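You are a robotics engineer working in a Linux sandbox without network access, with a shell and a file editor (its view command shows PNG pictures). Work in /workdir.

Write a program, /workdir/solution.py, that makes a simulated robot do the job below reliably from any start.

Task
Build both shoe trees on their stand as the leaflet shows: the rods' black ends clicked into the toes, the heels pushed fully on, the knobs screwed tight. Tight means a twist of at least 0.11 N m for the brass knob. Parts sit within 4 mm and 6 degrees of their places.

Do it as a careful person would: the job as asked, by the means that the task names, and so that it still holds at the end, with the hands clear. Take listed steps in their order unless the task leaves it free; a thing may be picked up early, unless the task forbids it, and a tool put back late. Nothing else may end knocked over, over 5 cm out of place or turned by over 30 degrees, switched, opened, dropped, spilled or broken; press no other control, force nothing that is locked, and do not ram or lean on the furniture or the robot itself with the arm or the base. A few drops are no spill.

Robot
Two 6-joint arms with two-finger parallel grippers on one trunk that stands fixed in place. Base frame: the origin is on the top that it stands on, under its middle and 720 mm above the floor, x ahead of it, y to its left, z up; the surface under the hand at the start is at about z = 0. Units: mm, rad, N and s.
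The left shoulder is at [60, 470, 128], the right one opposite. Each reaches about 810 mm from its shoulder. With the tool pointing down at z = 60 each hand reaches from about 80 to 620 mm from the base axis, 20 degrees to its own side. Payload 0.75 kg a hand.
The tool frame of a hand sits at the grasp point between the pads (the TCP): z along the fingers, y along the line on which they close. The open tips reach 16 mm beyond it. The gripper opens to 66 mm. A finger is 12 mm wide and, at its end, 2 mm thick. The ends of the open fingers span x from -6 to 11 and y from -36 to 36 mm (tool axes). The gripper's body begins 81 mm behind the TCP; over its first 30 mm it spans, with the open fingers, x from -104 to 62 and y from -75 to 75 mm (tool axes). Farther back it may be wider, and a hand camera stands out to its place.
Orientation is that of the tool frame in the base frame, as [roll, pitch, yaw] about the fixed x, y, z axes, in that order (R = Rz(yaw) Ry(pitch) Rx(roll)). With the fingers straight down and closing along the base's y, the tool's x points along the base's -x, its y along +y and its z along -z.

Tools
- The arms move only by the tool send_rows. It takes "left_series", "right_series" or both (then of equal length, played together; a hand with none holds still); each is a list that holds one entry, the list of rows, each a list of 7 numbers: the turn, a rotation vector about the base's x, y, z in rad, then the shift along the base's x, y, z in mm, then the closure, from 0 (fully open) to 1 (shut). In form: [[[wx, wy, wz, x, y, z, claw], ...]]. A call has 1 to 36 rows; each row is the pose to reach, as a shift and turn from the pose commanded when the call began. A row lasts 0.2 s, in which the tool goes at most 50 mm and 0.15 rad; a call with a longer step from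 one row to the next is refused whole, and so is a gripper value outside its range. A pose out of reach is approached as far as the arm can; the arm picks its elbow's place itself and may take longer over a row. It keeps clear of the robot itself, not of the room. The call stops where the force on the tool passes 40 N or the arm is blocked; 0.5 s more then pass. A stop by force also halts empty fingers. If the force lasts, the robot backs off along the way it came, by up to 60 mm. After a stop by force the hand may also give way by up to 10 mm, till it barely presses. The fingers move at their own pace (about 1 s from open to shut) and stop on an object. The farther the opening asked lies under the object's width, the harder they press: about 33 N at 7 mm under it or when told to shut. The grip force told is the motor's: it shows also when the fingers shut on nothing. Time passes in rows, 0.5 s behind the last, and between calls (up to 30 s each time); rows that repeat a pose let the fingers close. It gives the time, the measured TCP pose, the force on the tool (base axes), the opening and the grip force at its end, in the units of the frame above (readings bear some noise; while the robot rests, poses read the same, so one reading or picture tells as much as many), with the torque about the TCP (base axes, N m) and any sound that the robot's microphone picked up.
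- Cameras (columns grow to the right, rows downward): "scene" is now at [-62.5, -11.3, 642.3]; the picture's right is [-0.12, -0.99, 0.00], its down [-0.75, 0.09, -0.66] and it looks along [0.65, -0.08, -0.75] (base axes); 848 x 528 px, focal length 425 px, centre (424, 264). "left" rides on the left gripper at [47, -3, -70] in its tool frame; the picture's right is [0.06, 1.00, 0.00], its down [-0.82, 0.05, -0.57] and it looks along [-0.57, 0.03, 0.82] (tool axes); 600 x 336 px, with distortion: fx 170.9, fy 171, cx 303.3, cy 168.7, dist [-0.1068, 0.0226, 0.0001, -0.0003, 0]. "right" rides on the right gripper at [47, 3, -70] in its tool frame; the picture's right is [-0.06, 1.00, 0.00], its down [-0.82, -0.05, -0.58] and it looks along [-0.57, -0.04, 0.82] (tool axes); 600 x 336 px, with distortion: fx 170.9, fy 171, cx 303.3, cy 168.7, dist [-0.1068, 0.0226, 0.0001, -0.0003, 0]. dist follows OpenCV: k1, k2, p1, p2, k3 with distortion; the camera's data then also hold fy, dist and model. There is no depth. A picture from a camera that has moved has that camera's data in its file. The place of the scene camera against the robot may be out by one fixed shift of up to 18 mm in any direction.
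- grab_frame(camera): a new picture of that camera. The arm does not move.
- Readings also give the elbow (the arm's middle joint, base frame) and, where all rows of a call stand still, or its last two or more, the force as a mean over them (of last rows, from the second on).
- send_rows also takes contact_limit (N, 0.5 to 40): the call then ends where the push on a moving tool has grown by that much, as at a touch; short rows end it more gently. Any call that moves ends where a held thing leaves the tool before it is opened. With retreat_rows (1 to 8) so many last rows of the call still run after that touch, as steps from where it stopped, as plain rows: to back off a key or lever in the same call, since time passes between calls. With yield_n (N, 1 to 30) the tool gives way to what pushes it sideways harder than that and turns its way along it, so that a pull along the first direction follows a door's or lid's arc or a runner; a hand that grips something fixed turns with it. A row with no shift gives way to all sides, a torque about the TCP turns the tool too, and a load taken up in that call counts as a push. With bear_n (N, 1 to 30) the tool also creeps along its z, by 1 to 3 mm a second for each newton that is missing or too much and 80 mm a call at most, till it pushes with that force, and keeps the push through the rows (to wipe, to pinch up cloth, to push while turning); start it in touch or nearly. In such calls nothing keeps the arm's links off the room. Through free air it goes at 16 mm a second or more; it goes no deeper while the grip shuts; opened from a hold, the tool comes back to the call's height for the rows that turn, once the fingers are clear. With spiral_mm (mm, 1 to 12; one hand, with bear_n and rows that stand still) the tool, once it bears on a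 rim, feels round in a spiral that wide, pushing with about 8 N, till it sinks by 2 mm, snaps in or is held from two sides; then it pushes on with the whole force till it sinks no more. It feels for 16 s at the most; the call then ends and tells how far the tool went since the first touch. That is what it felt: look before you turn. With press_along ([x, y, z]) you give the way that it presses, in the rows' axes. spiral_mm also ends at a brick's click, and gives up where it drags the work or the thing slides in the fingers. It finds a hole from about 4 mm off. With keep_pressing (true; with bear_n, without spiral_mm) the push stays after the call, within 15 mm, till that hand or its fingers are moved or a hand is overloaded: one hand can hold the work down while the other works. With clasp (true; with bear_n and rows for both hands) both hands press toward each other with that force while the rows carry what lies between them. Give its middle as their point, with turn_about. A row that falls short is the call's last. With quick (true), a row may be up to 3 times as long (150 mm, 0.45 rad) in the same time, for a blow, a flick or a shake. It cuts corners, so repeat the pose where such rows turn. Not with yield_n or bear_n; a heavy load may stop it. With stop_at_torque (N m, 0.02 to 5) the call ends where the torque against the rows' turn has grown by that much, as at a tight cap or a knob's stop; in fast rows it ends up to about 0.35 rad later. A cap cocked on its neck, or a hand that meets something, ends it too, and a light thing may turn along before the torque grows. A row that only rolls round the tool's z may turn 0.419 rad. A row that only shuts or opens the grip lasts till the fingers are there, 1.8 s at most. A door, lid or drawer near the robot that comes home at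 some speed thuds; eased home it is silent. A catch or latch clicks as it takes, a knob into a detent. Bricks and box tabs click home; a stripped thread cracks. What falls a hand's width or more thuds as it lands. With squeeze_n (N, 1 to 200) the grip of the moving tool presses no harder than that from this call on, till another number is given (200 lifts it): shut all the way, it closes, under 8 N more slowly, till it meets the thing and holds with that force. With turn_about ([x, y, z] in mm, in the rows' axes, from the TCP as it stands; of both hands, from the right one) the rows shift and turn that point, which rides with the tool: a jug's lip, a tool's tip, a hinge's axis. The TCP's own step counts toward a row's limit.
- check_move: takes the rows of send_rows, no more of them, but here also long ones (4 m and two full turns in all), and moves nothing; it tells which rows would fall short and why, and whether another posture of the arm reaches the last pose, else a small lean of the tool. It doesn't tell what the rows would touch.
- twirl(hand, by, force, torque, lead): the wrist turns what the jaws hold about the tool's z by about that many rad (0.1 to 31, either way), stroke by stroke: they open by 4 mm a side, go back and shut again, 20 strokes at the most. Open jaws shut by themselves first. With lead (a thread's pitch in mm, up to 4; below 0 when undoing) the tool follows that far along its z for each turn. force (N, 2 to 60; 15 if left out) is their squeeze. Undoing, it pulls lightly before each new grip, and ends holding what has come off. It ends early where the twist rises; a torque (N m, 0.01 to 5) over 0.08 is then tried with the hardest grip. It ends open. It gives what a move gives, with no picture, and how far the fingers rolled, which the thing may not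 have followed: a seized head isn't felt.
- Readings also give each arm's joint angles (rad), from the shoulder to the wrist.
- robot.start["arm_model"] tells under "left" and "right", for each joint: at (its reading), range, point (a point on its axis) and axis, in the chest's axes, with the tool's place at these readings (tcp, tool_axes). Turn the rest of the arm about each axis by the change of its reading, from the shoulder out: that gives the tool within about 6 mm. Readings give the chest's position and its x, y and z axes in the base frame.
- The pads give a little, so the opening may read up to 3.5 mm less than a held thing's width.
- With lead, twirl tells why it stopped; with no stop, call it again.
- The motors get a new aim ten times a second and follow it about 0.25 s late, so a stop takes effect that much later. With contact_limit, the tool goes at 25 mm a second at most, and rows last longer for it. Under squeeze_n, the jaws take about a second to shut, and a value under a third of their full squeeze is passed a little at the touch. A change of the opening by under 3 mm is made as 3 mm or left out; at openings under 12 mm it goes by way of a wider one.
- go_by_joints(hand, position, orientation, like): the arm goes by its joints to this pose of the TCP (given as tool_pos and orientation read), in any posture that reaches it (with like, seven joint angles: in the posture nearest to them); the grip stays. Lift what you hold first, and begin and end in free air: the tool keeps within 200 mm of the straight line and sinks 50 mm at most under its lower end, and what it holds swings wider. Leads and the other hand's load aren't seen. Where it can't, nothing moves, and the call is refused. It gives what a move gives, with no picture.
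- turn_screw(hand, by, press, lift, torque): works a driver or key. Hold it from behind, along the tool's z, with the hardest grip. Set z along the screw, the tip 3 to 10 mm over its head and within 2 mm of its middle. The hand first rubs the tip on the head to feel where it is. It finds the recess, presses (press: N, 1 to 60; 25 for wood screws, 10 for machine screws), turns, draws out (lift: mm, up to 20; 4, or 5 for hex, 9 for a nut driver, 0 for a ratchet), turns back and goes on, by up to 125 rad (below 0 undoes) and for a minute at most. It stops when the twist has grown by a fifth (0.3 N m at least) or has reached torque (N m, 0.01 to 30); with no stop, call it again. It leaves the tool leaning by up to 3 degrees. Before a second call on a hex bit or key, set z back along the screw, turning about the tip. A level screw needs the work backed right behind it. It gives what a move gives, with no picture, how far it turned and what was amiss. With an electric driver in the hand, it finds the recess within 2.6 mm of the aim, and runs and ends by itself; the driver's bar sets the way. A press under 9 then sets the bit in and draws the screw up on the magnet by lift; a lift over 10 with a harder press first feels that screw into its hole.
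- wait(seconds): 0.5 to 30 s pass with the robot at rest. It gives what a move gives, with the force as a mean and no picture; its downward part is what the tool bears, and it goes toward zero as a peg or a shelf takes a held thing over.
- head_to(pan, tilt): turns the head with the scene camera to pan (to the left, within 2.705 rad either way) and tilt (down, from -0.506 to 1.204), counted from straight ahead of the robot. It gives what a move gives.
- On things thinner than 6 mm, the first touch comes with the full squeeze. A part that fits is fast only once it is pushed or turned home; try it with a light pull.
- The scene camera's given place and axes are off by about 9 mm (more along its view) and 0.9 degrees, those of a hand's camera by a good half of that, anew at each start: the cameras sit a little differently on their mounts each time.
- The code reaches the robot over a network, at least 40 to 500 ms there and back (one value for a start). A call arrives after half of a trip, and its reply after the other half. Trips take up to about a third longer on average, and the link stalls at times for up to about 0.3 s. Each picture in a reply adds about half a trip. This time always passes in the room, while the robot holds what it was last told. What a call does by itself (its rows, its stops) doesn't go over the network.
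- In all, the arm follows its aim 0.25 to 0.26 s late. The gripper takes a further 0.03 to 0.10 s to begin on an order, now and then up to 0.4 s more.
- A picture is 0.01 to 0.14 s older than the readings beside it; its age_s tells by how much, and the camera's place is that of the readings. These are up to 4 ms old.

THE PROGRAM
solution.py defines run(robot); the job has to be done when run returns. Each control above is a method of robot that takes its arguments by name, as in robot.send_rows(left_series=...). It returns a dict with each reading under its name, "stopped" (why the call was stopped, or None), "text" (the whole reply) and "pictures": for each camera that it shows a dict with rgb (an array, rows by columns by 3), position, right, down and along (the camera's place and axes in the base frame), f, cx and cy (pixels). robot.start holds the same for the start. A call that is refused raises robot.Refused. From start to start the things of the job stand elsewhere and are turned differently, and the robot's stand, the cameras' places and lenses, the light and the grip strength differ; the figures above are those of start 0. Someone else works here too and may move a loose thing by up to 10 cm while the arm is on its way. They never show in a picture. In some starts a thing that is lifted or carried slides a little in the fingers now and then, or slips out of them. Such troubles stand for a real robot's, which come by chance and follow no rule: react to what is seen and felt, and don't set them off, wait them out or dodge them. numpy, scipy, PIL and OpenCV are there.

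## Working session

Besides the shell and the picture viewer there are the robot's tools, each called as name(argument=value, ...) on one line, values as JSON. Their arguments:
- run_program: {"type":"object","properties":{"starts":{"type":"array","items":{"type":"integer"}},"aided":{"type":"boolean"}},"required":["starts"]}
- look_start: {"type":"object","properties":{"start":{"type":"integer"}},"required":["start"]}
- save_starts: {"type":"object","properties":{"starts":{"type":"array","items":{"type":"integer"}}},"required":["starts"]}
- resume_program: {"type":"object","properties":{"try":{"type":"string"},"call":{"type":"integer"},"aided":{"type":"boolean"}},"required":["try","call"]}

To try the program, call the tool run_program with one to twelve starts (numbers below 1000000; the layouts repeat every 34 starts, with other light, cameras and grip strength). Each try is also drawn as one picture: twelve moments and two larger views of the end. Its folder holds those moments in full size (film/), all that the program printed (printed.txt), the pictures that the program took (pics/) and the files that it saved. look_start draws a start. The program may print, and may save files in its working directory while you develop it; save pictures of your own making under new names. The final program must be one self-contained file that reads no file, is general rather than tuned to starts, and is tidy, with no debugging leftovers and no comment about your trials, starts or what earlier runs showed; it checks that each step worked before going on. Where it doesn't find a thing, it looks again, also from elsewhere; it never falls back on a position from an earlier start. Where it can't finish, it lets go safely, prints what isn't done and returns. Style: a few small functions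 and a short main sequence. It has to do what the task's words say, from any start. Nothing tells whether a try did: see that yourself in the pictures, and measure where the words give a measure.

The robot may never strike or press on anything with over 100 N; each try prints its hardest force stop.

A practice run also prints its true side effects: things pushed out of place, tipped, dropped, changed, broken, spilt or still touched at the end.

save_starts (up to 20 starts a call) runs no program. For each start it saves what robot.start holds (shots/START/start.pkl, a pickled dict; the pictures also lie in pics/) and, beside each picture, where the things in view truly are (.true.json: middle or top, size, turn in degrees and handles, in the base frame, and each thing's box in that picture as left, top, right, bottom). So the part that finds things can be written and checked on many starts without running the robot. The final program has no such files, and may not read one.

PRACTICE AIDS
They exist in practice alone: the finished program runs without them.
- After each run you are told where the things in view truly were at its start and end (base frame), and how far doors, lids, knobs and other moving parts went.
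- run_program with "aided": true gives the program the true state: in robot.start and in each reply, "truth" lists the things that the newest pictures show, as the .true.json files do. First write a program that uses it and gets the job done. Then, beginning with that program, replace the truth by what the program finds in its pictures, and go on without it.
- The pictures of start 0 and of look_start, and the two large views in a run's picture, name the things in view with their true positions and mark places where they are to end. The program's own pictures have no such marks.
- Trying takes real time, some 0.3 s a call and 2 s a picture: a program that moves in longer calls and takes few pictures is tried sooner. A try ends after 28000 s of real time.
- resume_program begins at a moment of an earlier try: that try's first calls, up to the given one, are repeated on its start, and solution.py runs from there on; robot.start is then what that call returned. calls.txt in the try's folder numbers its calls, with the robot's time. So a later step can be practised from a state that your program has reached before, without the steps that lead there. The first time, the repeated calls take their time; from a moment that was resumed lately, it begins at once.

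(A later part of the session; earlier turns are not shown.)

```bash
cd /workdir; cat src/a_geom.py src/b_models.py src/c_view.py
```

```text
"""Builds two shoe trees on their stand: toes, rods, heels, knobs.

Poses are 4 x 4 matrices in the stand's frame (mm): the origin lies on the table
under the stand's middle, y points to the toes' tips and z up. Each arm is
calibrated to that frame by fitting the stand's edges in its camera's pictures.
"""
from contextlib import suppress

import cv2
import numpy as np
from numpy.linalg import inv, norm
from scipy.spatial.transform import Rotation

cv2.setNumThreads(1)


class Failed(Exception):
    """A step could not be done."""


# ---------------------------------------------------------------- poses

def pose(position=(0, 0, 0), rotation=np.eye(3)):
    T = np.eye(4)
    T[:3, :3], T[:3, 3] = rotation, position
    return T


def shift(x=0, y=0, z=0):
    return pose((x, y, z))


def twist(step):
    """The pose for a shift and a rotation vector."""
    return pose(step[:3], cv2.Rodrigues(np.array(step[3:6], float))[0])


def turn(x=0, y=0, z=0):
    """The pose for a rotation vector in degrees."""
    return twist(np.radians([0, 0, 0, x, y, z]))


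def about(point, T):
    """The motion T, done about a point."""
    return shift(*point) @ T @ inv(shift(*point))


def step_between(A, B):
    """The shift and the rotation vector from A to B, in the outer frame's axes."""
    return np.r_[B[:3, 3] - A[:3, 3], Rotation.from_matrix(B[:3, :3] @ A[:3, :3].T).as_rotvec()]


def stepped(T, step):
    return pose(T[:3, 3] + step[:3], twist(step)[:3, :3] @ T[:3, :3])


def apply(T, points):
    return np.asarray(points, float) @ T[:3, :3].T + T[:3, 3]


def unit(vectors):
    return vectors / (norm(vectors, axis=-1, keepdims=True) + 1e-12)


def heading(T):
    """How far the pose's y axis is turned from the frame's y, in degrees."""
    return np.degrees(np.arctan2(-T[0, 1], T[1, 1]))


def lean(T):
    """The angle of the pose's z axis to the vertical, in degrees."""
    return np.degrees(np.arccos(np.clip(T[2, 2], -1, 1)))


def spread(*parts):
    """A covariance from (mm, degrees) pairs, each for three shifts and three turns."""
    sigmas = [np.broadcast_to(s, 3) * k for part in parts for s, k in zip(part, (1, np.pi / 180))]
    return np.diag(np.concatenate(sigmas) ** 2)


def hand(yaw=0, pitch=0, roll=0):
    """Fingers down, the camera looking along x turned by yaw; pitch lifts the fingers toward that side."""
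    return turn(z=yaw) @ turn(x=roll) @ turn(y=180 - pitch)


FLAT = spread(((2, 2, 0.25), (0.2, 0.2, 3)))



# ---------------------------------------------------------------- shapes

# Edges are (points, directions, cues). A cue tells what is seen to the left of the direction.
BRIGHT, DARK, WOOD, PLAIN, CEDAR, BRASS, STEEL, YELLOW, PINE = range(9)

BOARD_TOP, STAND_TOP, RECESS_FLOOR = 9, 32.6, 26.6
BOARD = np.array([(x, y, BOARD_TOP) for x, y in ((-145, -420), (145, -420), (145, 420), (-145, 420))])
RECESS = [(31.2, 14.6), (32.9, 38), (34.4, 64), (31.5, 92.6), (23, 115), (15.7, 123.5)]
FENCE = [(-90, 132, 0), (90, 147, 48)]
CRADLES = [[(x - 11, y - 4, 0), (x + 11, y + 4, 24)] for x in (-75, -25, 25, 75) for y in (-280, -226)]
WALL, LEAFLETS = -630, 158
TREES = (50, -50)
BORES = (15, -15)
TOE_BORE_HEIGHT, HEEL_BORE_HEIGHT, HEEL_HEIGHT, STUD_TOP = 20.3, 14, 44, 52
TOE_BACK, TOE_TO_HEEL = 16, 96.5


def line(a, b, cue, spacing=6):
    a, b = np.array(a, float), np.array(b, float)
    count = max(2, round(norm(b - a) / spacing))
    points = a + (b - a) * (np.arange(count)[:, None] + 0.5) / count
    return points, np.tile(unit(b - a), (count, 1)), np.full(count, cue)


def polyline(corners, cue, spacing=6):
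    return joined(*(line(a, b, cue, spacing) for a, b in zip(corners, corners[1:])))


def joined(*edges):
    return tuple(np.concatenate(parts) for parts in zip(*edges))


def ring(middle, radius, axis, count=24):
    """Points round a frame axis, anticlockwise as seen from its positive end."""
    angles = np.arange(count) * 2 * np.pi / count
    flat = np.c_[np.zeros(count), np.cos(angles), np.sin(angles)]
    return np.array(middle, float) + radius * np.roll(flat, axis, 1)


def turned(axis, *profile):
    """A body of revolution about a frame axis, from (place, radius) pairs."""
    return np.vstack([ring(place * np.eye(3)[axis], radius, axis) for place, radius in profile])


def domed(*sections):
    """A body with a flat underside along y, from (place, half width, height) sections."""
    arch = [(0.97, 0), *((np.cos(a) ** 0.74, 0.3 + 0.7 * np.sin(a) ** 0.94) for a in np.linspace(0, 1.57, 14))]
    return np.array([(side * u * w, y, v * h) for y, w, h in sections for u, v in arch for side in (-1, 1)])


def outline(body, eye, cue, spacing=3, without=None):
    """The silhouette of a convex body, less what overlaps another one."""
    along = unit(body.mean(0) - eye)
    right = unit(np.cross(along, np.eye(3)[np.abs(along).argmin()]))

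    def flat(points):
        seen = (points - eye) @ np.array([right, np.cross(along, right), along]).T
        return np.float32(norm(body.mean(0) - eye) * seen[:, :2] / np.maximum(seen[:, 2:], 1))

    hull = cv2.convexHull(flat(body), clockwise=True, returnPoints=False)[:, 0]
    corners = body[np.r_[hull, hull[0]]]
    walked = np.r_[0, np.cumsum(norm(np.diff(flat(corners), axis=0), axis=1))]
    stops = np.arange(spacing / 2, walked[-1], spacing)
    k = np.searchsorted(walked, stops) - 1
    a, b = corners[k], corners[k + 1]
    points = a + (b - a) * ((stops - walked[k]) / np.diff(walked)[k])[:, None]
    keep = np.ones(len(k), bool)
    if without is not None:
        other = cv2.convexHull(flat(without))
        keep = np.array([cv2.pointPolygonTest(other, point, True) < -0.5 for point in flat(points).tolist()])
    return points[keep], unit(b - a)[keep], np.full(keep.sum(), cue)


def bore(middle, radius, facing, eye, axis=1):
    """The dark mouth of a bore in a face that looks along a frame axis (facing 1) or against it (-1)."""
    points = ring(middle, radius, axis, 16)[::facing]
    edge = points, unit(np.roll(points, -1, 0) - np.roll(points, 1, 0)), np.full(len(points), DARK)
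    return edge if facing * unit(eye - middle)[axis] > 0.25 else tuple(part[:0] for part in edge)


def stand_edges(eye):
    z = STAND_TOP
    edges = [line((100.3, -138, z), (100.3, 125, z), PINE if eye[0] < 100 else BRIGHT),
             line((-100.3, 125, z), (-100.3, -138, z), PINE if eye[0] > -100 else BRIGHT),
             line((-88, -150.3, z), (88, -150.3, z), PINE if eye[1] > -150 else BRIGHT, 4)]
    for a, b in zip(BOARD, np.roll(BOARD, -1, 0)):
        if np.cross(b - a, eye - a)[2] > 0:
            edges.append(line(a, b, DARK, 10))
    edges.append(line((-85, 132.5, 48), (85, 132.5, 48), BRIGHT) if eye[1] < 120 else
                 line((85, 147, 48), (-85, 147, 48), BRIGHT))
    for x in TREES:
        rim = [(x - w, y, z) for w, y in RECESS[::-1]] + [(x + w, y, z) for w, y in RECESS]
        edges.append(polyline(rim, DARK))
    return joined(*edges)


def ground(points):
    """The height of the stand, the board or the table under points."""
    x, y = np.abs(np.asarray(points).T[:2])
    return np.select([(x < 100) & (y < 150), (x < 145) & (y < 420)], [STAND_TOP, BOARD_TOP], 0)


def outside(points, body):
    """How far points lie outside the box round a body."""
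    return np.maximum(np.min(body, 0) - points, points - np.max(body, 0)).max(-1)


def hand_points(gap):
    """Points on the fingers, the camera and the front of the hand, in the tool's frame."""
    sections = (16, -1.3, 8, 2), (5, -5, 10, 8), (-5, -9, 12, 13), (-25, -16, 16, 24)
    fingers = [(x, gap / 2 + y, z) for z, *xs, thickness in sections for x in xs for y in (0, thickness)]
    body = [(x, y, -81) for x in (-104, -62, -20, 20, 62) for y in (20, 75)]
    half = np.array([*fingers, (64, 25, -58), (80, 25, -77), *body])
    return np.vstack([half, half * (1, -1, 1)])


def finger_rim(side, gap):
    """A finger's outline as its camera sees it, in the tool's frame: outer side, tip, inner side."""
    rim = [(15.6, 260, -25), (15.6, 23.5, -25), (12.1, 13, -5), (8.5, 2, 16), (7.5, 0, 16), (-1.3, 0, 16),
           (-20.9, 5.3, -40), (-33, 8.6, -75), (-33, 260, -75)]
    return (np.array(rim) + (0, gap / 2 + 0.15, 0)) * (1, side, 1)


def finger_edges(gap):
    rims = [finger_rim(side, gap)[2:7][::side] for side in (-1, 1)]
    return joined(*(polyline(rim, DARK, 2.5) for rim in rims))


class Toe:
    """Its frame: the middle of the back face's lower edge, y to the tip."""
    name, cue = 'toe', CEDAR
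    middle, rests, width, opening = np.array([0, 48, 19]), [np.eye(4)], 63, 66
    grips = [shift(0, 24, 14) @ hand(-90 * side, pitch * side) @ shift(-3, 0, -16)
             for side in (1, -1) for pitch in (20, 35, 5, -15)]
    body = domed((0.6, 28.9, 54.7), (24, 31.3, 49.8), (49, 32.9, 41.8), (75, 30.3, 32),
                 (97.5, 23, 25.8), (109.5, 12.5, 19.9), (115, 4.5, 16.5))

    @classmethod
    def edges(cls, eye):
        return joined(outline(cls.body, eye, CEDAR), *(bore((x, 0, TOE_BORE_HEIGHT), 3.8, -1, eye) for x in BORES))


class SeatedToe(Toe):
    """The recess hides its foot."""

    @classmethod
    def edges(cls, eye):
        edges = Toe.edges(eye)
        return [values[edges[0][:, 2] > 8] for values in edges]


class Rod:
    """Its frame: the shoulder between the steel and the black end, y to the black end."""
    name, cue = 'rod', STEEL
    middle, rests, width, opening = np.array([0, -44, 0]), [np.eye(4)], 10, 28
    grips = [shift(y=y) @ hand(90, 15) @ shift(-3, 0, depth - 16) for depth in (8, 3.3) for y in (-50, -40, -60)]
    steel = turned(1, (-96, 3.7), (-95, 4.6), (0, 4.6))
    tip = turned(1, (0, 3.5), (19.5, 3.5), (20, 3))
    body = np.vstack([steel, tip])

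    @classmethod
    def edges(cls, eye):
        steel = outline(cls.steel, eye, STEEL, 0.7, cls.tip)
        keep = (steel[0][:, 1] < -94.9) | (np.arange(len(steel[0])) % 6 == 0)
        return joined([part[keep] for part in steel], outline(cls.tip, eye, DARK, 1.5, cls.steel))

    @classmethod
    def steel_edges(cls, eye):
        return outline(cls.steel, eye, STEEL, 2)

    @classmethod
    def tip_edges(cls, eye):
        return outline(cls.tip, eye, PLAIN, 0.8, cls.steel)


class RoddedToe(Toe):
    """A seated toe with its two rods."""

    @classmethod
    def edges(cls, eye):
        rods = [outline(Rod.steel + (x, 1.5, TOE_BORE_HEIGHT), eye, STEEL, 2) for x in BORES]
        edges = joined(outline(cls.body, eye, CEDAR), *rods)
        return [values[edges[0][:, 2] > 8] for values in edges]


class Heel:
    """Its frame: the middle of its underside, y to the face with the bores."""
    name, cue = 'heel', CEDAR
    middle, rests, width, opening = np.array([0, 2, 22]), [np.eye(4)], 52, 66
    grips = [shift(0, 8 * (yaw % 180 > 0), 22) @ hand(yaw, pitch) @ shift(-3, 0, -16)
             for pitch in sorted(range(-40, 50, 10), key=abs) for yaw in (90, -90, 0, 180)]
    plan = [(26, 26), *((26 * np.cos(a), -26 * np.sin(a)) for a in np.linspace(0, np.pi, 25)), (-26, 26)]
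    body = np.array([(x, y, z) for x, y in plan for z in (0, HEEL_HEIGHT)])
    stud = turned(2, (HEEL_HEIGHT + 1, 2.4), (HEEL_HEIGHT + 7.5, 2.4))

    @classmethod
    def edges(cls, eye):
        stud = outline(cls.stud, eye, YELLOW, 2, None if eye[2] > HEEL_HEIGHT else cls.body)
        bores = (bore((x, 26, HEEL_BORE_HEIGHT), 5.6, 1, eye) for x in BORES)
        return joined(outline(cls.body, eye, CEDAR, 3, None), stud, *bores)


class Knob:
    """Its frame: the mouth of its thread, z to the top of its head."""
    name, cue = 'knob', BRASS
    middle, width, opening = np.array([0, 0, 13]), 23, 46
    rests = [np.eye(4), turn(x=180), *(turn(z=yaw) @ turn(x=90) for yaw in range(0, 360, 24))]
    grips = [shift(z=14.5) @ hand(yaw, pitch) @ shift(-3, 0, -12.5)
             for pitch in sorted(range(-170, 190, 10), key=abs) for yaw in range(0, 360, 30)]
    grips += [shift(z=11) @ turn(y=90) @ hand(yaw, pitch) @ shift(-3, 0, -12.5)
              for pitch in range(0, 360, 15) for yaw in (90, -90)]
    screwing_grips = [shift(z=4) @ hand(yaw) @ shift(-0.5, 0, -16) for yaw in range(0, 360, 30)]
    head = turned(2, (9, 10.5), (10.5, 11.4), (19.3, 11.4), (22, 9.5))
    neck = turned(2, (0, 6.6), (9, 6.6))
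    body = np.vstack([head, neck])

    @classmethod
    def edges(cls, eye):
        return joined(outline(cls.head, eye, YELLOW, 1.5, cls.neck), outline(cls.neck, eye, YELLOW, 1, cls.head),
                      bore(np.zeros(3), 2.6, -1, eye, 2))

# ---------------------------------------------------------------- pictures

def ramp(values, low, high):
    return np.clip((values - low) / (high - low), 0, 1)


class Picture:
    """A picture with its lens, its camera's pose and maps of what each pixel may be."""

    def __init__(self, data):
        axes = np.array([data['right'], data['down'], data['along']]).T
        self.pose = pose(data['position'], Rotation.from_matrix(axes).as_matrix())
        self.focal = np.array([data['f'], data.get('fy', data['f'])])
        self.middle = np.array([data['cx'], data['cy']])
        self.dist = np.array(data.get('dist', np.zeros(5)))[:2]
        rgb = cv2.GaussianBlur(data['rgb'].astype(np.float32), (0, 0), 0.6)
        self.rgb = rgb * self.white_balance(rgb)
        self.maps = self.materials(cv2.GaussianBlur(self.rgb, (0, 0), 0.7))
        self.free = np.ones(rgb.shape[:2], np.uint8)

    @staticmethod
    def white_balance(rgb):
        pixels = rgb[::4, ::4].reshape(-1, 3)
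        pixels = pixels[(pixels.mean(1) > 55) & (pixels.max(1) < 250)]
        tints = pixels / pixels.mean(1, keepdims=True)
        tint = np.ones(3)
        for width in (0.3, 0.15, 0.08):
            near = norm(tints - tint, axis=1) < width
            if near.sum() > 50:
                tint = np.median(tints[near], axis=0)
        return (1 / tint).astype(np.float32)

    @staticmethod
    def materials(rgb):
        r, g, b = np.moveaxis(rgb, 2, 0)
        total = r + g + b + 15
        wood = ramp((r - b) / total, 0.035, 0.1)
        redness = (r - 1.8 * g + 0.8 * b) / total
        cedar = wood * ramp(redness, 0.015, 0.05) * ramp(-redness, -0.36, -0.28)
        brass = ramp((g - b) / total, 0.17, 0.25) * ramp(-redness, 0.01, 0.06)
        light = np.log(total) * 1.5
        steel, yellow = light - 1.5 * wood, 4 * (g - b) / total
        return np.dstack([light, -light, wood, -wood, cedar, brass, steel, yellow, light + wood])

    def pixels(self, points):
        """Where points given in the camera's frame are seen."""
        flat = points[..., :2] / np.maximum(points[..., 2:], 1e-3)
        r2 = np.minimum((flat ** 2).sum(-1, keepdims=True), 9)
        return flat * (1 + self.dist[0] * r2 + self.dist[1] * r2 ** 2) * self.focal + self.middle

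    def project(self, points):
        return self.pixels(apply(inv(self.pose), points))

    def rays(self, pixels):
        bent = (np.asarray(pixels, float) - self.middle) / self.focal
        flat = bent
        for _ in range(20):
            r2 = (flat ** 2).sum(-1, keepdims=True)
            flat = (flat + bent / (1 + self.dist[0] * r2 + self.dist[1] * r2 ** 2)) / 2
        return unit(np.concatenate([flat, np.ones_like(r2)], -1)) @ self.pose[:3, :3].T

    def on_level(self, pixels, z):
        rays, eye = self.rays(pixels), self.pose[:3, 3]
        return eye + rays * (z - eye[2]) / np.minimum(rays[..., 2:], -1e-3)

    @staticmethod
    def sample(image, pixels):
        grid = np.clip(pixels, -5, 2000).reshape(len(pixels), -1, 2).astype(np.float32)
        return cv2.remap(image, grid, None, cv2.INTER_LINEAR).reshape(*pixels.shape[:-1], -1)

    def sees(self, pixels):
        u, v = np.moveaxis(np.rint(np.clip(pixels, 0, 2000)).astype(int), -1, 0)
        rows, columns = self.free.shape
        inside = (u > 2) & (u < columns - 3) & (v > 2) & (v < rows - 3)
        return inside & (self.free[v * inside, u * inside] > 0)

    def hide(self, outline, margin=3):
        """Leaves what lies within an outline of pixels out of later fits."""
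        outline = [np.int32(np.clip(outline, -3000, 3000))]
        cv2.fillPoly(self.free, outline, 0)
        cv2.polylines(self.free, outline, True, 0, 2 * margin + 1)

    def cover(self, part, T, margin=3):
        self.hide(cv2.convexHull(np.float32(self.project(apply(T, part.body)))), margin)

    def from_above(self, image, xs, ys, z):
        """A map of the picture laid out on a level, with x down its rows."""
        pixels = self.project(np.stack(np.broadcast_arrays(xs[:, None], ys, z), -1))
        return self.sample(np.ascontiguousarray(image), pixels)[..., 0] * self.sees(pixels)

    def find_edges(self, pixels, normals, cues, reach):
        """Looks along each normal for the edge that has its cue on the inner side."""
        steps = np.arange(-np.ceil(reach.max()) - 3, np.ceil(reach.max()) + 3.1, 0.5)
        line = pixels[:, None] + steps[:, None] * normals[:, None]
        beside = (normals[:, ::-1] * [1.2, -1.2])[:, None]
        colour = sum(self.sample(self.rgb, line + k * beside) for k in (-1, 0, 1)) / 3
        cue = np.zeros(line.shape[:2])
        for kind in np.unique(cues):
            layer = np.ascontiguousarray(self.maps[..., kind])
            cue[cues == kind] = self.sample(layer, line[cues == kind])[..., 0]
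        slope = norm(colour[:, 5:-3] - colour[:, 3:-5], axis=2)
        contrast = np.clip(cue[:, :-8] - cue[:, 8:], 0, 1)
        offsets = steps[4:-4]
        peak = (slope >= np.roll(slope, 1, 1)) & (slope >= np.roll(slope, -1, 1))
        peak &= (np.abs(offsets) <= reach[:, None]) & (contrast > 0.1) & (slope > 3)
        score = peak * contrast * np.sqrt(slope) * np.exp(-(offsets / reach[:, None]) ** 2)
        best, rows = np.clip(score.argmax(1), 1, len(offsets) - 2), np.arange(len(pixels))
        a, b, c = (slope[rows, best + k] for k in (-1, 0, 1))
        offset = offsets[best] + 0.5 * np.clip((a - c) / (2 * (a - 2 * b + c) - 1e-9), -1, 1)
        found = pixels + offset[:, None] * normals
        return found, (score[rows, best] > 0) & self.sees(found)


class Fit:
    """Fits a model's edges to a picture.

    `place(x)` is the model's pose in the camera's frame; x has a Gaussian prior.
    `edges(eye)` gives points, directions and cues of the edges seen from `eye`.
    `share` is the part of the visible edge points that were found where the fit puts them.
    """

    def __init__(self, picture, edges, place, mean, cov, start=None):
        self.x, self.cov = np.array(mean if start is None else start, float), cov
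        self.share, self.count = 0.0, 0
        prior, delta = inv(cov), np.sqrt(np.diag(cov)) * 1e-3
        for narrowing in (1, 0.6, 0.35, 0.2, 0.1, 0):
            T = place(self.x)
            points, directions, cues = edges(inv(T)[:3, 3])
            pixels = picture.pixels(apply(T, points))
            seen = picture.sees(pixels) & (apply(T, points)[:, 2] > 15)
            if seen.sum() < 6:
                return
            points, directions, cues, pixels = points[seen], directions[seen], cues[seen], pixels[seen]
            normals = unit(picture.pixels(apply(T, points + directions)) - pixels)[:, ::-1] * [-1, 1]
            moved = [picture.pixels(apply(place(self.x + d), points)) - pixels for d in np.diag(delta)]
            J = (np.array(moved) * normals).sum(2).T / delta
            reach = np.clip(3 * np.sqrt(((J @ cov) * J).sum(1)), 2.5, 30)
            reach = np.maximum(narrowing * reach, 2.5)
            found, valid = picture.find_edges(pixels, normals, cues, reach)
            gaps, step = ((found - pixels) * normals).sum(1), np.zeros(len(mean))
            noise = 0.3 ** 2 * (1 + valid.sum() / 20)
            for width in (3, 1.5, 1, 1, 1):
                weights = valid / (1 + ((gaps - J @ step) / (width * reach / 5)) ** 2) / noise
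                self.cov = inv(prior + (J.T * weights) @ J)
                step = self.cov @ (J.T @ (weights * gaps) - prior @ (self.x - mean))
            self.x = self.x + step
        good = valid & (np.abs(gaps - J @ step) < 1)
        self.share, self.count = good.mean(), int(good.sum())
        self.trace = pixels, found, good  # dev
```

```bash
cd /workdir; cat src/d_chain.py src/e_arm.py
```

```text
# ---------------------------------------------------------------- arms

JOINTS = [0, 1, 3, 4, 5, 6]


class Chain:
    """An arm's kinematics as its motors read them, in the base frame."""

    def __init__(self, model, chest):
        self.zero = np.array(model['at'])[JOINTS]
        self.limits = np.array(model['range'])[JOINTS]
        self.points = np.array(model['point'])[JOINTS] + chest
        self.axes = unit(np.array(model['axis'])[JOINTS])
        axes = Rotation.from_matrix(np.array(model['tool_axes']).T).as_matrix()
        self.tool = pose(np.add(model['tcp'], chest), axes)
        self.shoulder = self.points[1]

    def forward(self, joints, jacobian=False):
        T, points, axes = np.eye(4), [], []
        for point, axis, angle in zip(self.points, self.axes, joints - self.zero):
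            points.append(T[:3, :3] @ point + T[:3, 3])
            axes.append(T[:3, :3] @ axis)
            R = cv2.Rodrigues(axis * angle)[0]
            T = T @ pose(point - R @ point, R)
        T = T @ self.tool
        return (T, np.c_[np.cross(axes, T[:3, 3] - points), axes].T) if jacobian else T

    def inverse(self, goal, joints):
        for _ in range(30):
            T, J = self.forward(joints, True)
            change = np.linalg.solve(J, step_between(T, goal))
            joints = joints + change / max(1, norm(change) / 0.3)
            if norm(change) < 1e-3:
                break
        return joints

    def facing(self, goal):
        """A relaxed posture that is turned toward the goal."""
        now, wanted = (np.arctan2(*(T[:3, 3] - self.shoulder)[1::-1]) for T in (self.tool, goal))
        return np.array([self.zero[0] + self.axes[0, 2] * (wanted - now), 0.1, 1.5, 0, 1.5, 0])

    def elbow(self, joints):
        return apply(self.forward(np.r_[joints[:2], self.zero[2:]]) @ inv(self.tool), self.points[2])

    def comfortable(self, joints):
        inside = (joints > self.limits[:, 0] + 0.06) & (joints < self.limits[:, 1] - 0.06)
        wrist = apply(self.forward(joints) @ inv(self.tool), self.points[4])
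        return inside.all() and abs(joints[3]) < 1.7 and joints[4] > 0.3 and norm(wrist - self.shoulder) < 592


class Calibration:
    """What the readings miss: joint offsets, the arm's foot in the stand's frame, the camera's mount."""

    def __init__(self, chain, mount, stand):
        self.chain, self.mount_as_told = chain, mount
        self.foot_as_told = inv(stand) @ shift(*chain.shoulder)
        self.x = np.zeros(24)
        self.cov = spread((0.008, 2.2), (18, 1.2), (4, 0.5), (0.3, 0.06))
        self.slack = self.cov[18:, 18:].copy()

    def base(self, x):
        return self.foot_as_told @ twist(x[6:12]) @ shift(*-self.chain.shoulder)

    def mount(self, x):
        return twist(x[12:18] * [1, 1, 1, 0, 0, 0]) @ self.mount_as_told @ twist(x[12:18] * [0, 0, 0, 1, 1, 1])

    def tool(self, joints, x=None):
        x = self.x if x is None else x
        return self.base(x) @ self.chain.forward(joints + x[:6]) @ twist(x[18:])

    def camera(self, joints, x=None):
        return self.tool(joints, x) @ self.mount(self.x if x is None else x)

    def joints(self, goal, near=None):
        goal = inv(self.base(self.x)) @ goal
        joints = self.chain.inverse(goal, self.chain.facing(goal) if near is None else near + self.x[:6])
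        return (joints - self.x[:6] + np.pi) % (2 * np.pi) - np.pi

    def forget_slack(self):
        """The last six numbers are the play of a single pose."""
        self.x[18:], self.cov[18:], self.cov[:, 18:] = 0, 0, 0
        self.cov[18:, 18:] = self.slack

    def update(self, picture, edges, place, nudges):
        """Fits from each of the nudged starts and takes the best fit over if it is good."""
        self.forget_slack()
        fits = [Fit(picture, edges, place, self.x, self.cov, self.x + nudge) for nudge in nudges]
        fit = max(fits, key=lambda fit: fit.count)
        if fit.share > 0.4 and fit.count >= 20:
            self.x, self.cov = fit.x, fit.cov
        self.x[18:] = 0
        return fit

    def fit_fingers(self, picture, gap):
        return self.update(picture, lambda eye: finger_edges(gap), lambda x: inv(self.mount(x)), [0])

    def fit_stand(self, picture):
        unsure = np.sqrt(np.diag(self.cov)[3:6]).max() > 0.02
        nudges = [0] + [sign * 0.06 * np.eye(24)[k] for k in (3, 4, 5) for sign in (-1, 1) if unsure]
        return self.update(picture, stand_edges, lambda x: inv(self.camera(picture.joints, x)), nudges)


COMPLIANCE = np.array([5.7, 4.3, 4.3, 14, 9, 20]) * 1e-6  # rad per N mm


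class Arm:
    """Moves one hand in the stand's frame.

    `aim` holds the commanded joint angles. The joints trail it by their friction
    and their load, so each aim leads by as much.
    """

    def __init__(self, robot, name, stand):
        self.robot, self.name, self.closure, self.snapped = robot, name, 0.0, False
        self.hold = self.other = self.pressing = None
        self.chain = Chain(robot.start['arm_model'][name], robot.start['chest position'])
        self.read(robot.wait(seconds=1))
        self.calibration = Calibration(self.chain, inv(self.told) @ grab(robot, name).pose, stand)
        self.fix_aim()

    def read(self, reply):
        turned = Rotation.from_euler('xyz', reply[self.name + '_orientation']).as_matrix()
        self.told = pose(reply[self.name + '_tool_pos'], turned)
        self.joints = self.chain.inverse(self.told, np.array(reply[self.name + '_joint angles'])[JOINTS])
        self.gap = reply[self.name + '_finger_gap']
        self.snapped |= 'snap' in reply['text']
        return reply

    @property
    def pose(self):
        return self.calibration.tool(self.joints)

    @property
    def base(self):
        return self.calibration.base(self.calibration.x)

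    def outward(self, point):
        """The level vector from the shoulder to a point."""
        return (point - apply(self.base, self.chain.shoulder))[:2]

    def bearing(self, point):
        return np.degrees(np.arctan2(*self.outward(point)[::-1]))

    @property
    def holds(self):
        return self.hold is not None and self.gap > self.hold.part.width / 2

    def lag(self, joints, directions):
        reach = norm((self.chain.forward(joints)[:3, 3] - self.chain.shoulder)[:2])
        friction = np.array([3, 2.5 + 0.034 * reach, 7, 3, 4.5, 2.5])
        return (directions * friction + [0, 2.5 - 0.045 * reach, 0, 0, 0, 0]) / 1000 + self.sag

    def fix_aim(self):
        """Commands the present pose outright, in free air, so that the aim is known exactly."""
        self.sag, self.doubt = np.zeros(6), np.full(6, 20.0)
        aim = self.joints + self.lag(self.joints, 0)
        T = self.chain.forward(aim)
        self.read(self.robot.go_by_joints(hand=self.name, position=T[:3, 3].tolist(), like=np.insert(aim, 2, 0).tolist(),
                                          orientation=Rotation.from_matrix(T[:3, :3]).as_euler('xyz').tolist()))
        self.aim = aim

    def reset_aim(self):
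        """A stop leaves the hand commanded to about where it is."""
        self.aim, self.doubt = self.joints, np.full(6, 20.0)

    def learn_sag(self, directions):
        """Learns from a free move how the joints trail. What is too much for sag is put down to the aim."""
        self.doubt += 0.7
        gain = np.abs(directions) * self.doubt / (self.doubt + 1)
        sag = self.sag + gain * (self.aim - self.joints - self.lag(self.joints, directions))
        self.sag, self.doubt = np.clip(sag, -0.03, 0.03), self.doubt * (1 - gain)
        self.aim = self.aim + self.sag - sag

    def series(self, aims):
        steps = [step_between(self.chain.forward(self.aim), self.chain.forward(aim)) for aim in aims]
        return {self.name + '_series': [[[*np.roll(step, 3).tolist(), self.closure] for step in steps]]}

    def send(self, aims, rows=36, **options):
        self.pressing = None
        for first in range(0, len(aims), rows):
            part = aims[first:first + rows]
            reply = self.read(self.robot.send_rows(**self.series(part), **options))
            self.aim = part[-1]
            if reply['stopped']:
                self.other.read(reply)
                self.reset_aim()
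                self.other.reset_aim()
                if self.other.pressing is not None:
                    self.other.press(self.other.pressing)
                break
        return reply

    def reaches(self, goal):
        """Tells whether the arm takes a pose at ease, with the back of its elbow clear of the wall."""
        joints = self.calibration.joints(goal)
        elbow = apply(self.base, self.chain.elbow(joints))[:2] - 57 * unit(self.outward(goal[:3, 3]))
        exact = norm(step_between(self.calibration.tool(joints), goal)) < 0.1
        return exact and self.chain.comfortable(joints) and elbow[1] > WALL + 55

    def allows(self, goals):
        """Asks the robot whether the hand can go through these poses without meeting it."""
        stops = [self.joints, *map(self.calibration.joints, goals)]
        path = [joints for a, b in zip(stops, stops[1:]) for joints in np.linspace(a, b, 5)[1:]]
        return 'short' not in self.robot.check_move(**self.series(path))['text']

    def plan(self, goal, pace):
        """The aims for an eased straight move, and the way that each joint turns at its end."""
        start, end = self.joints, self.calibration.joints(goal)
        origin, way = self.pose[:3, 3], goal[:3, 3] - self.pose[:3, 3]
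        swing = np.abs(end - start)
        turning = max(swing[0], swing[1], swing[3:].sum(), norm(step_between(self.pose, goal)[3:]))
        count = int(np.ceil(1.5 * max(norm(way) / pace, turning / 0.1))) + 2
        aims, joints, lead = [], start, self.aim - start
        for share in np.linspace(0, 1, count + 1)[1:]:
            share = share * share * (3 - 2 * share)
            between = start + share * (end - start)
            T = pose(origin + share * way, self.calibration.tool(between)[:3, :3])
            before, joints = joints, self.calibration.joints(T, between)
            directions = np.sign(joints - before)
            lead = lead + np.clip(self.lag(joints, directions) - lead, -0.02, 0.02)
            aims.append(joints + lead)
        return aims, directions

    def move(self, goal, pace=28):
        """Goes straight to a pose in free air."""
        aims, directions = self.plan(goal, pace)
        stopped = self.send(aims)['stopped']
        if stopped or norm(step_between(self.pose, goal) * [1, 1, 1, 200, 200, 200]) > 30:
            self.reset_aim()
            raise Failed(f'the {self.name} hand was stopped on its way')
        self.learn_sag(directions)

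    def settle(self, goal, within=0.6):
        """Trims the last millimetres, if it can without the shoulder, whose friction is the greatest."""
        scale = np.array([1, 1, 1, 50, 50, 50])
        for _ in range(8):
            error = step_between(self.pose, goal) * scale
            if norm(error[:3]) < within and norm(error[3:]) < 2 * within:
                return True
            to_base = np.kron(np.eye(2), self.base[:3, :3].T)
            J = self.chain.forward(self.joints, True)[1] * scale[:, None]
            change = np.linalg.solve(J, to_base @ error)
            if abs(change[1]) < 0.008:
                change = np.linalg.lstsq(J * [1, 0, 1, 1, 1, 1], to_base @ error, rcond=None)[0]
            directions = np.sign(change) * (np.abs(change) * norm(J, axis=0) > 0.25)
            aim = self.joints + change * np.abs(directions) + self.lag(self.joints, directions)
            self.send([(self.aim + aim) / 2, aim])
            self.learn_sag(directions)
        return False

    def glide(self, goals, pace=6):
        """Goes through poses at which the hand may touch something."""
        return all(not self.send(self.plan(goal, pace)[0])['stopped'] for goal in goals)

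    def push(self, force):
        """Pushes from where the hand is, with a force on top of the friction."""
        J = np.kron(np.eye(2), self.base[:3, :3]) @ self.chain.forward(self.joints, True)[1]
        directions = np.sign(np.linalg.solve(J, np.r_[force, 0, 0, 0]))
        aim = self.joints + self.lag(self.joints, directions) + COMPLIANCE * (force @ J[:3])
        return self.send([*np.linspace(self.aim, aim, 5)[1:], aim])

    def press(self, force):
        """Pushes, and takes the push up again whenever a stop of the other hand ends it."""
        self.push(force)
        self.pressing = force

    def relax(self):
        self.push(np.zeros(3))

    def roll(self, angle, pace=8, **options):
        """Turns the last joint alone, clockwise as seen from behind the hand."""
        aims = np.linspace(self.aim, self.aim + np.radians(angle) * np.eye(6)[5], abs(angle) // pace + 2)
        return self.send(list(aims[1:]), 176 // pace, **options)

    def set_gap(self, gap, squeeze=200):
        self.closure = float(np.clip(1 - gap / 66, 0, 1))
        return self.send([self.aim] * 2, squeeze_n=squeeze)

    def open(self):
        if self.closure:
            self.set_gap(66)

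    def hide_fingers(self, picture):
        for side in (-1, 1):
            rim = polyline(finger_rim(side, self.gap), DARK, 3)[0]
            picture.hide(picture.pixels(apply(inv(self.calibration.mount(self.calibration.x)), rim)))

    def look(self, masked=True):
        picture = grab(self.robot, self.name)
        self.joints = self.chain.inverse(picture.pose @ inv(self.calibration.mount_as_told), self.joints)
        picture.joints, picture.tool, picture.pose = self.joints, self.pose, self.calibration.camera(self.joints)
        if masked:
            self.hide_fingers(picture)
        return picture

    def viewing(self, target, distance, hand, above=0.1):
        """The pose, turned like `hand`, that shows a point a little above the picture's middle."""
        mount = self.calibration.mount(self.calibration.x)
        return shift(*target) @ hand @ shift(*-apply(mount, unit(np.array([0, -above, 1])) * distance))

    def over(self, T, height, radius=0):
        """The pose raised to a height, and moved in or out till it is in reach and that far from the shoulder."""
        T, way = shift(z=max(0, height - T[2, 3])) @ T, self.outward(T[:3, 3])
        for step in np.arange(max(0, radius - norm(way)), 200, 10) * np.sign(350 - norm(way)):
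            if self.reaches(shift(*step * unit(way)) @ T):
                return shift(*step * unit(way)) @ T
        return T

    def route(self, goal, height=125):
        """Poses that lead up, over and down to a goal, with any wide turn made away from the shoulder."""
        here = self.pose
        radius = 250 if norm(step_between(here, goal)[3:]) > 0.3 else 0
        stops = [here]
        for T in (self.over(here, height), self.over(here, height, radius),
                  self.over(goal, height, radius), self.over(goal, height)):
            if min(np.abs(T - other).max() for other in (stops[-1], goal)) > 12:
                stops.append(T)
        return stops[1:] + [goal]

    def travel(self, goal, height=125):
        for stop in self.route(goal, height):
            self.move(stop)


def grab(robot, camera):
    return Picture(robot.grab_frame(camera=camera)['pictures'][camera])


def calibrate(arm, side):
    """Shows the stand to a hand's camera from many sides and fits the arm's errors to it."""
    calibration, pictures = arm.calibration, []
    for yaw, pitch, roll, distance in ((45, 0, 0, 320), (0, -15, 0, 280), (-40, 0, 12, 230), (15, 15, -15, 220),
                                       (60, -20, 0, 200), (90, 0, 15, 200), (90, 22, 0, 230), (135, 5, -12, 220),
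                                       (170, -15, 0, 220), (90, -10, -15, 180)):
        views = [arm.viewing((0, side * y, STAND_TOP), distance, hand(-side * yaw, pitch, side * roll), 0.3)
                 for y in range(70, 200, 25)]
        view = next(filter(arm.reaches, views), None)
        if view is not None:
            arm.travel(view)
            picture = arm.look(masked=False)
            if len(pictures) < 3:
                calibration.fit_fingers(picture, arm.gap)
            arm.hide_fingers(picture)
            picture.free[cv2.dilate(picture.maps[..., CEDAR], np.ones((5, 5))) > 0.7] = 0
            calibration.fit_stand(picture)
            pictures.append(picture)
    calibration.cov *= 9
    shares = [calibration.fit_stand(picture).share for picture in pictures]
    return len(shares) >= 5 and np.median(shares) > 0.6
```

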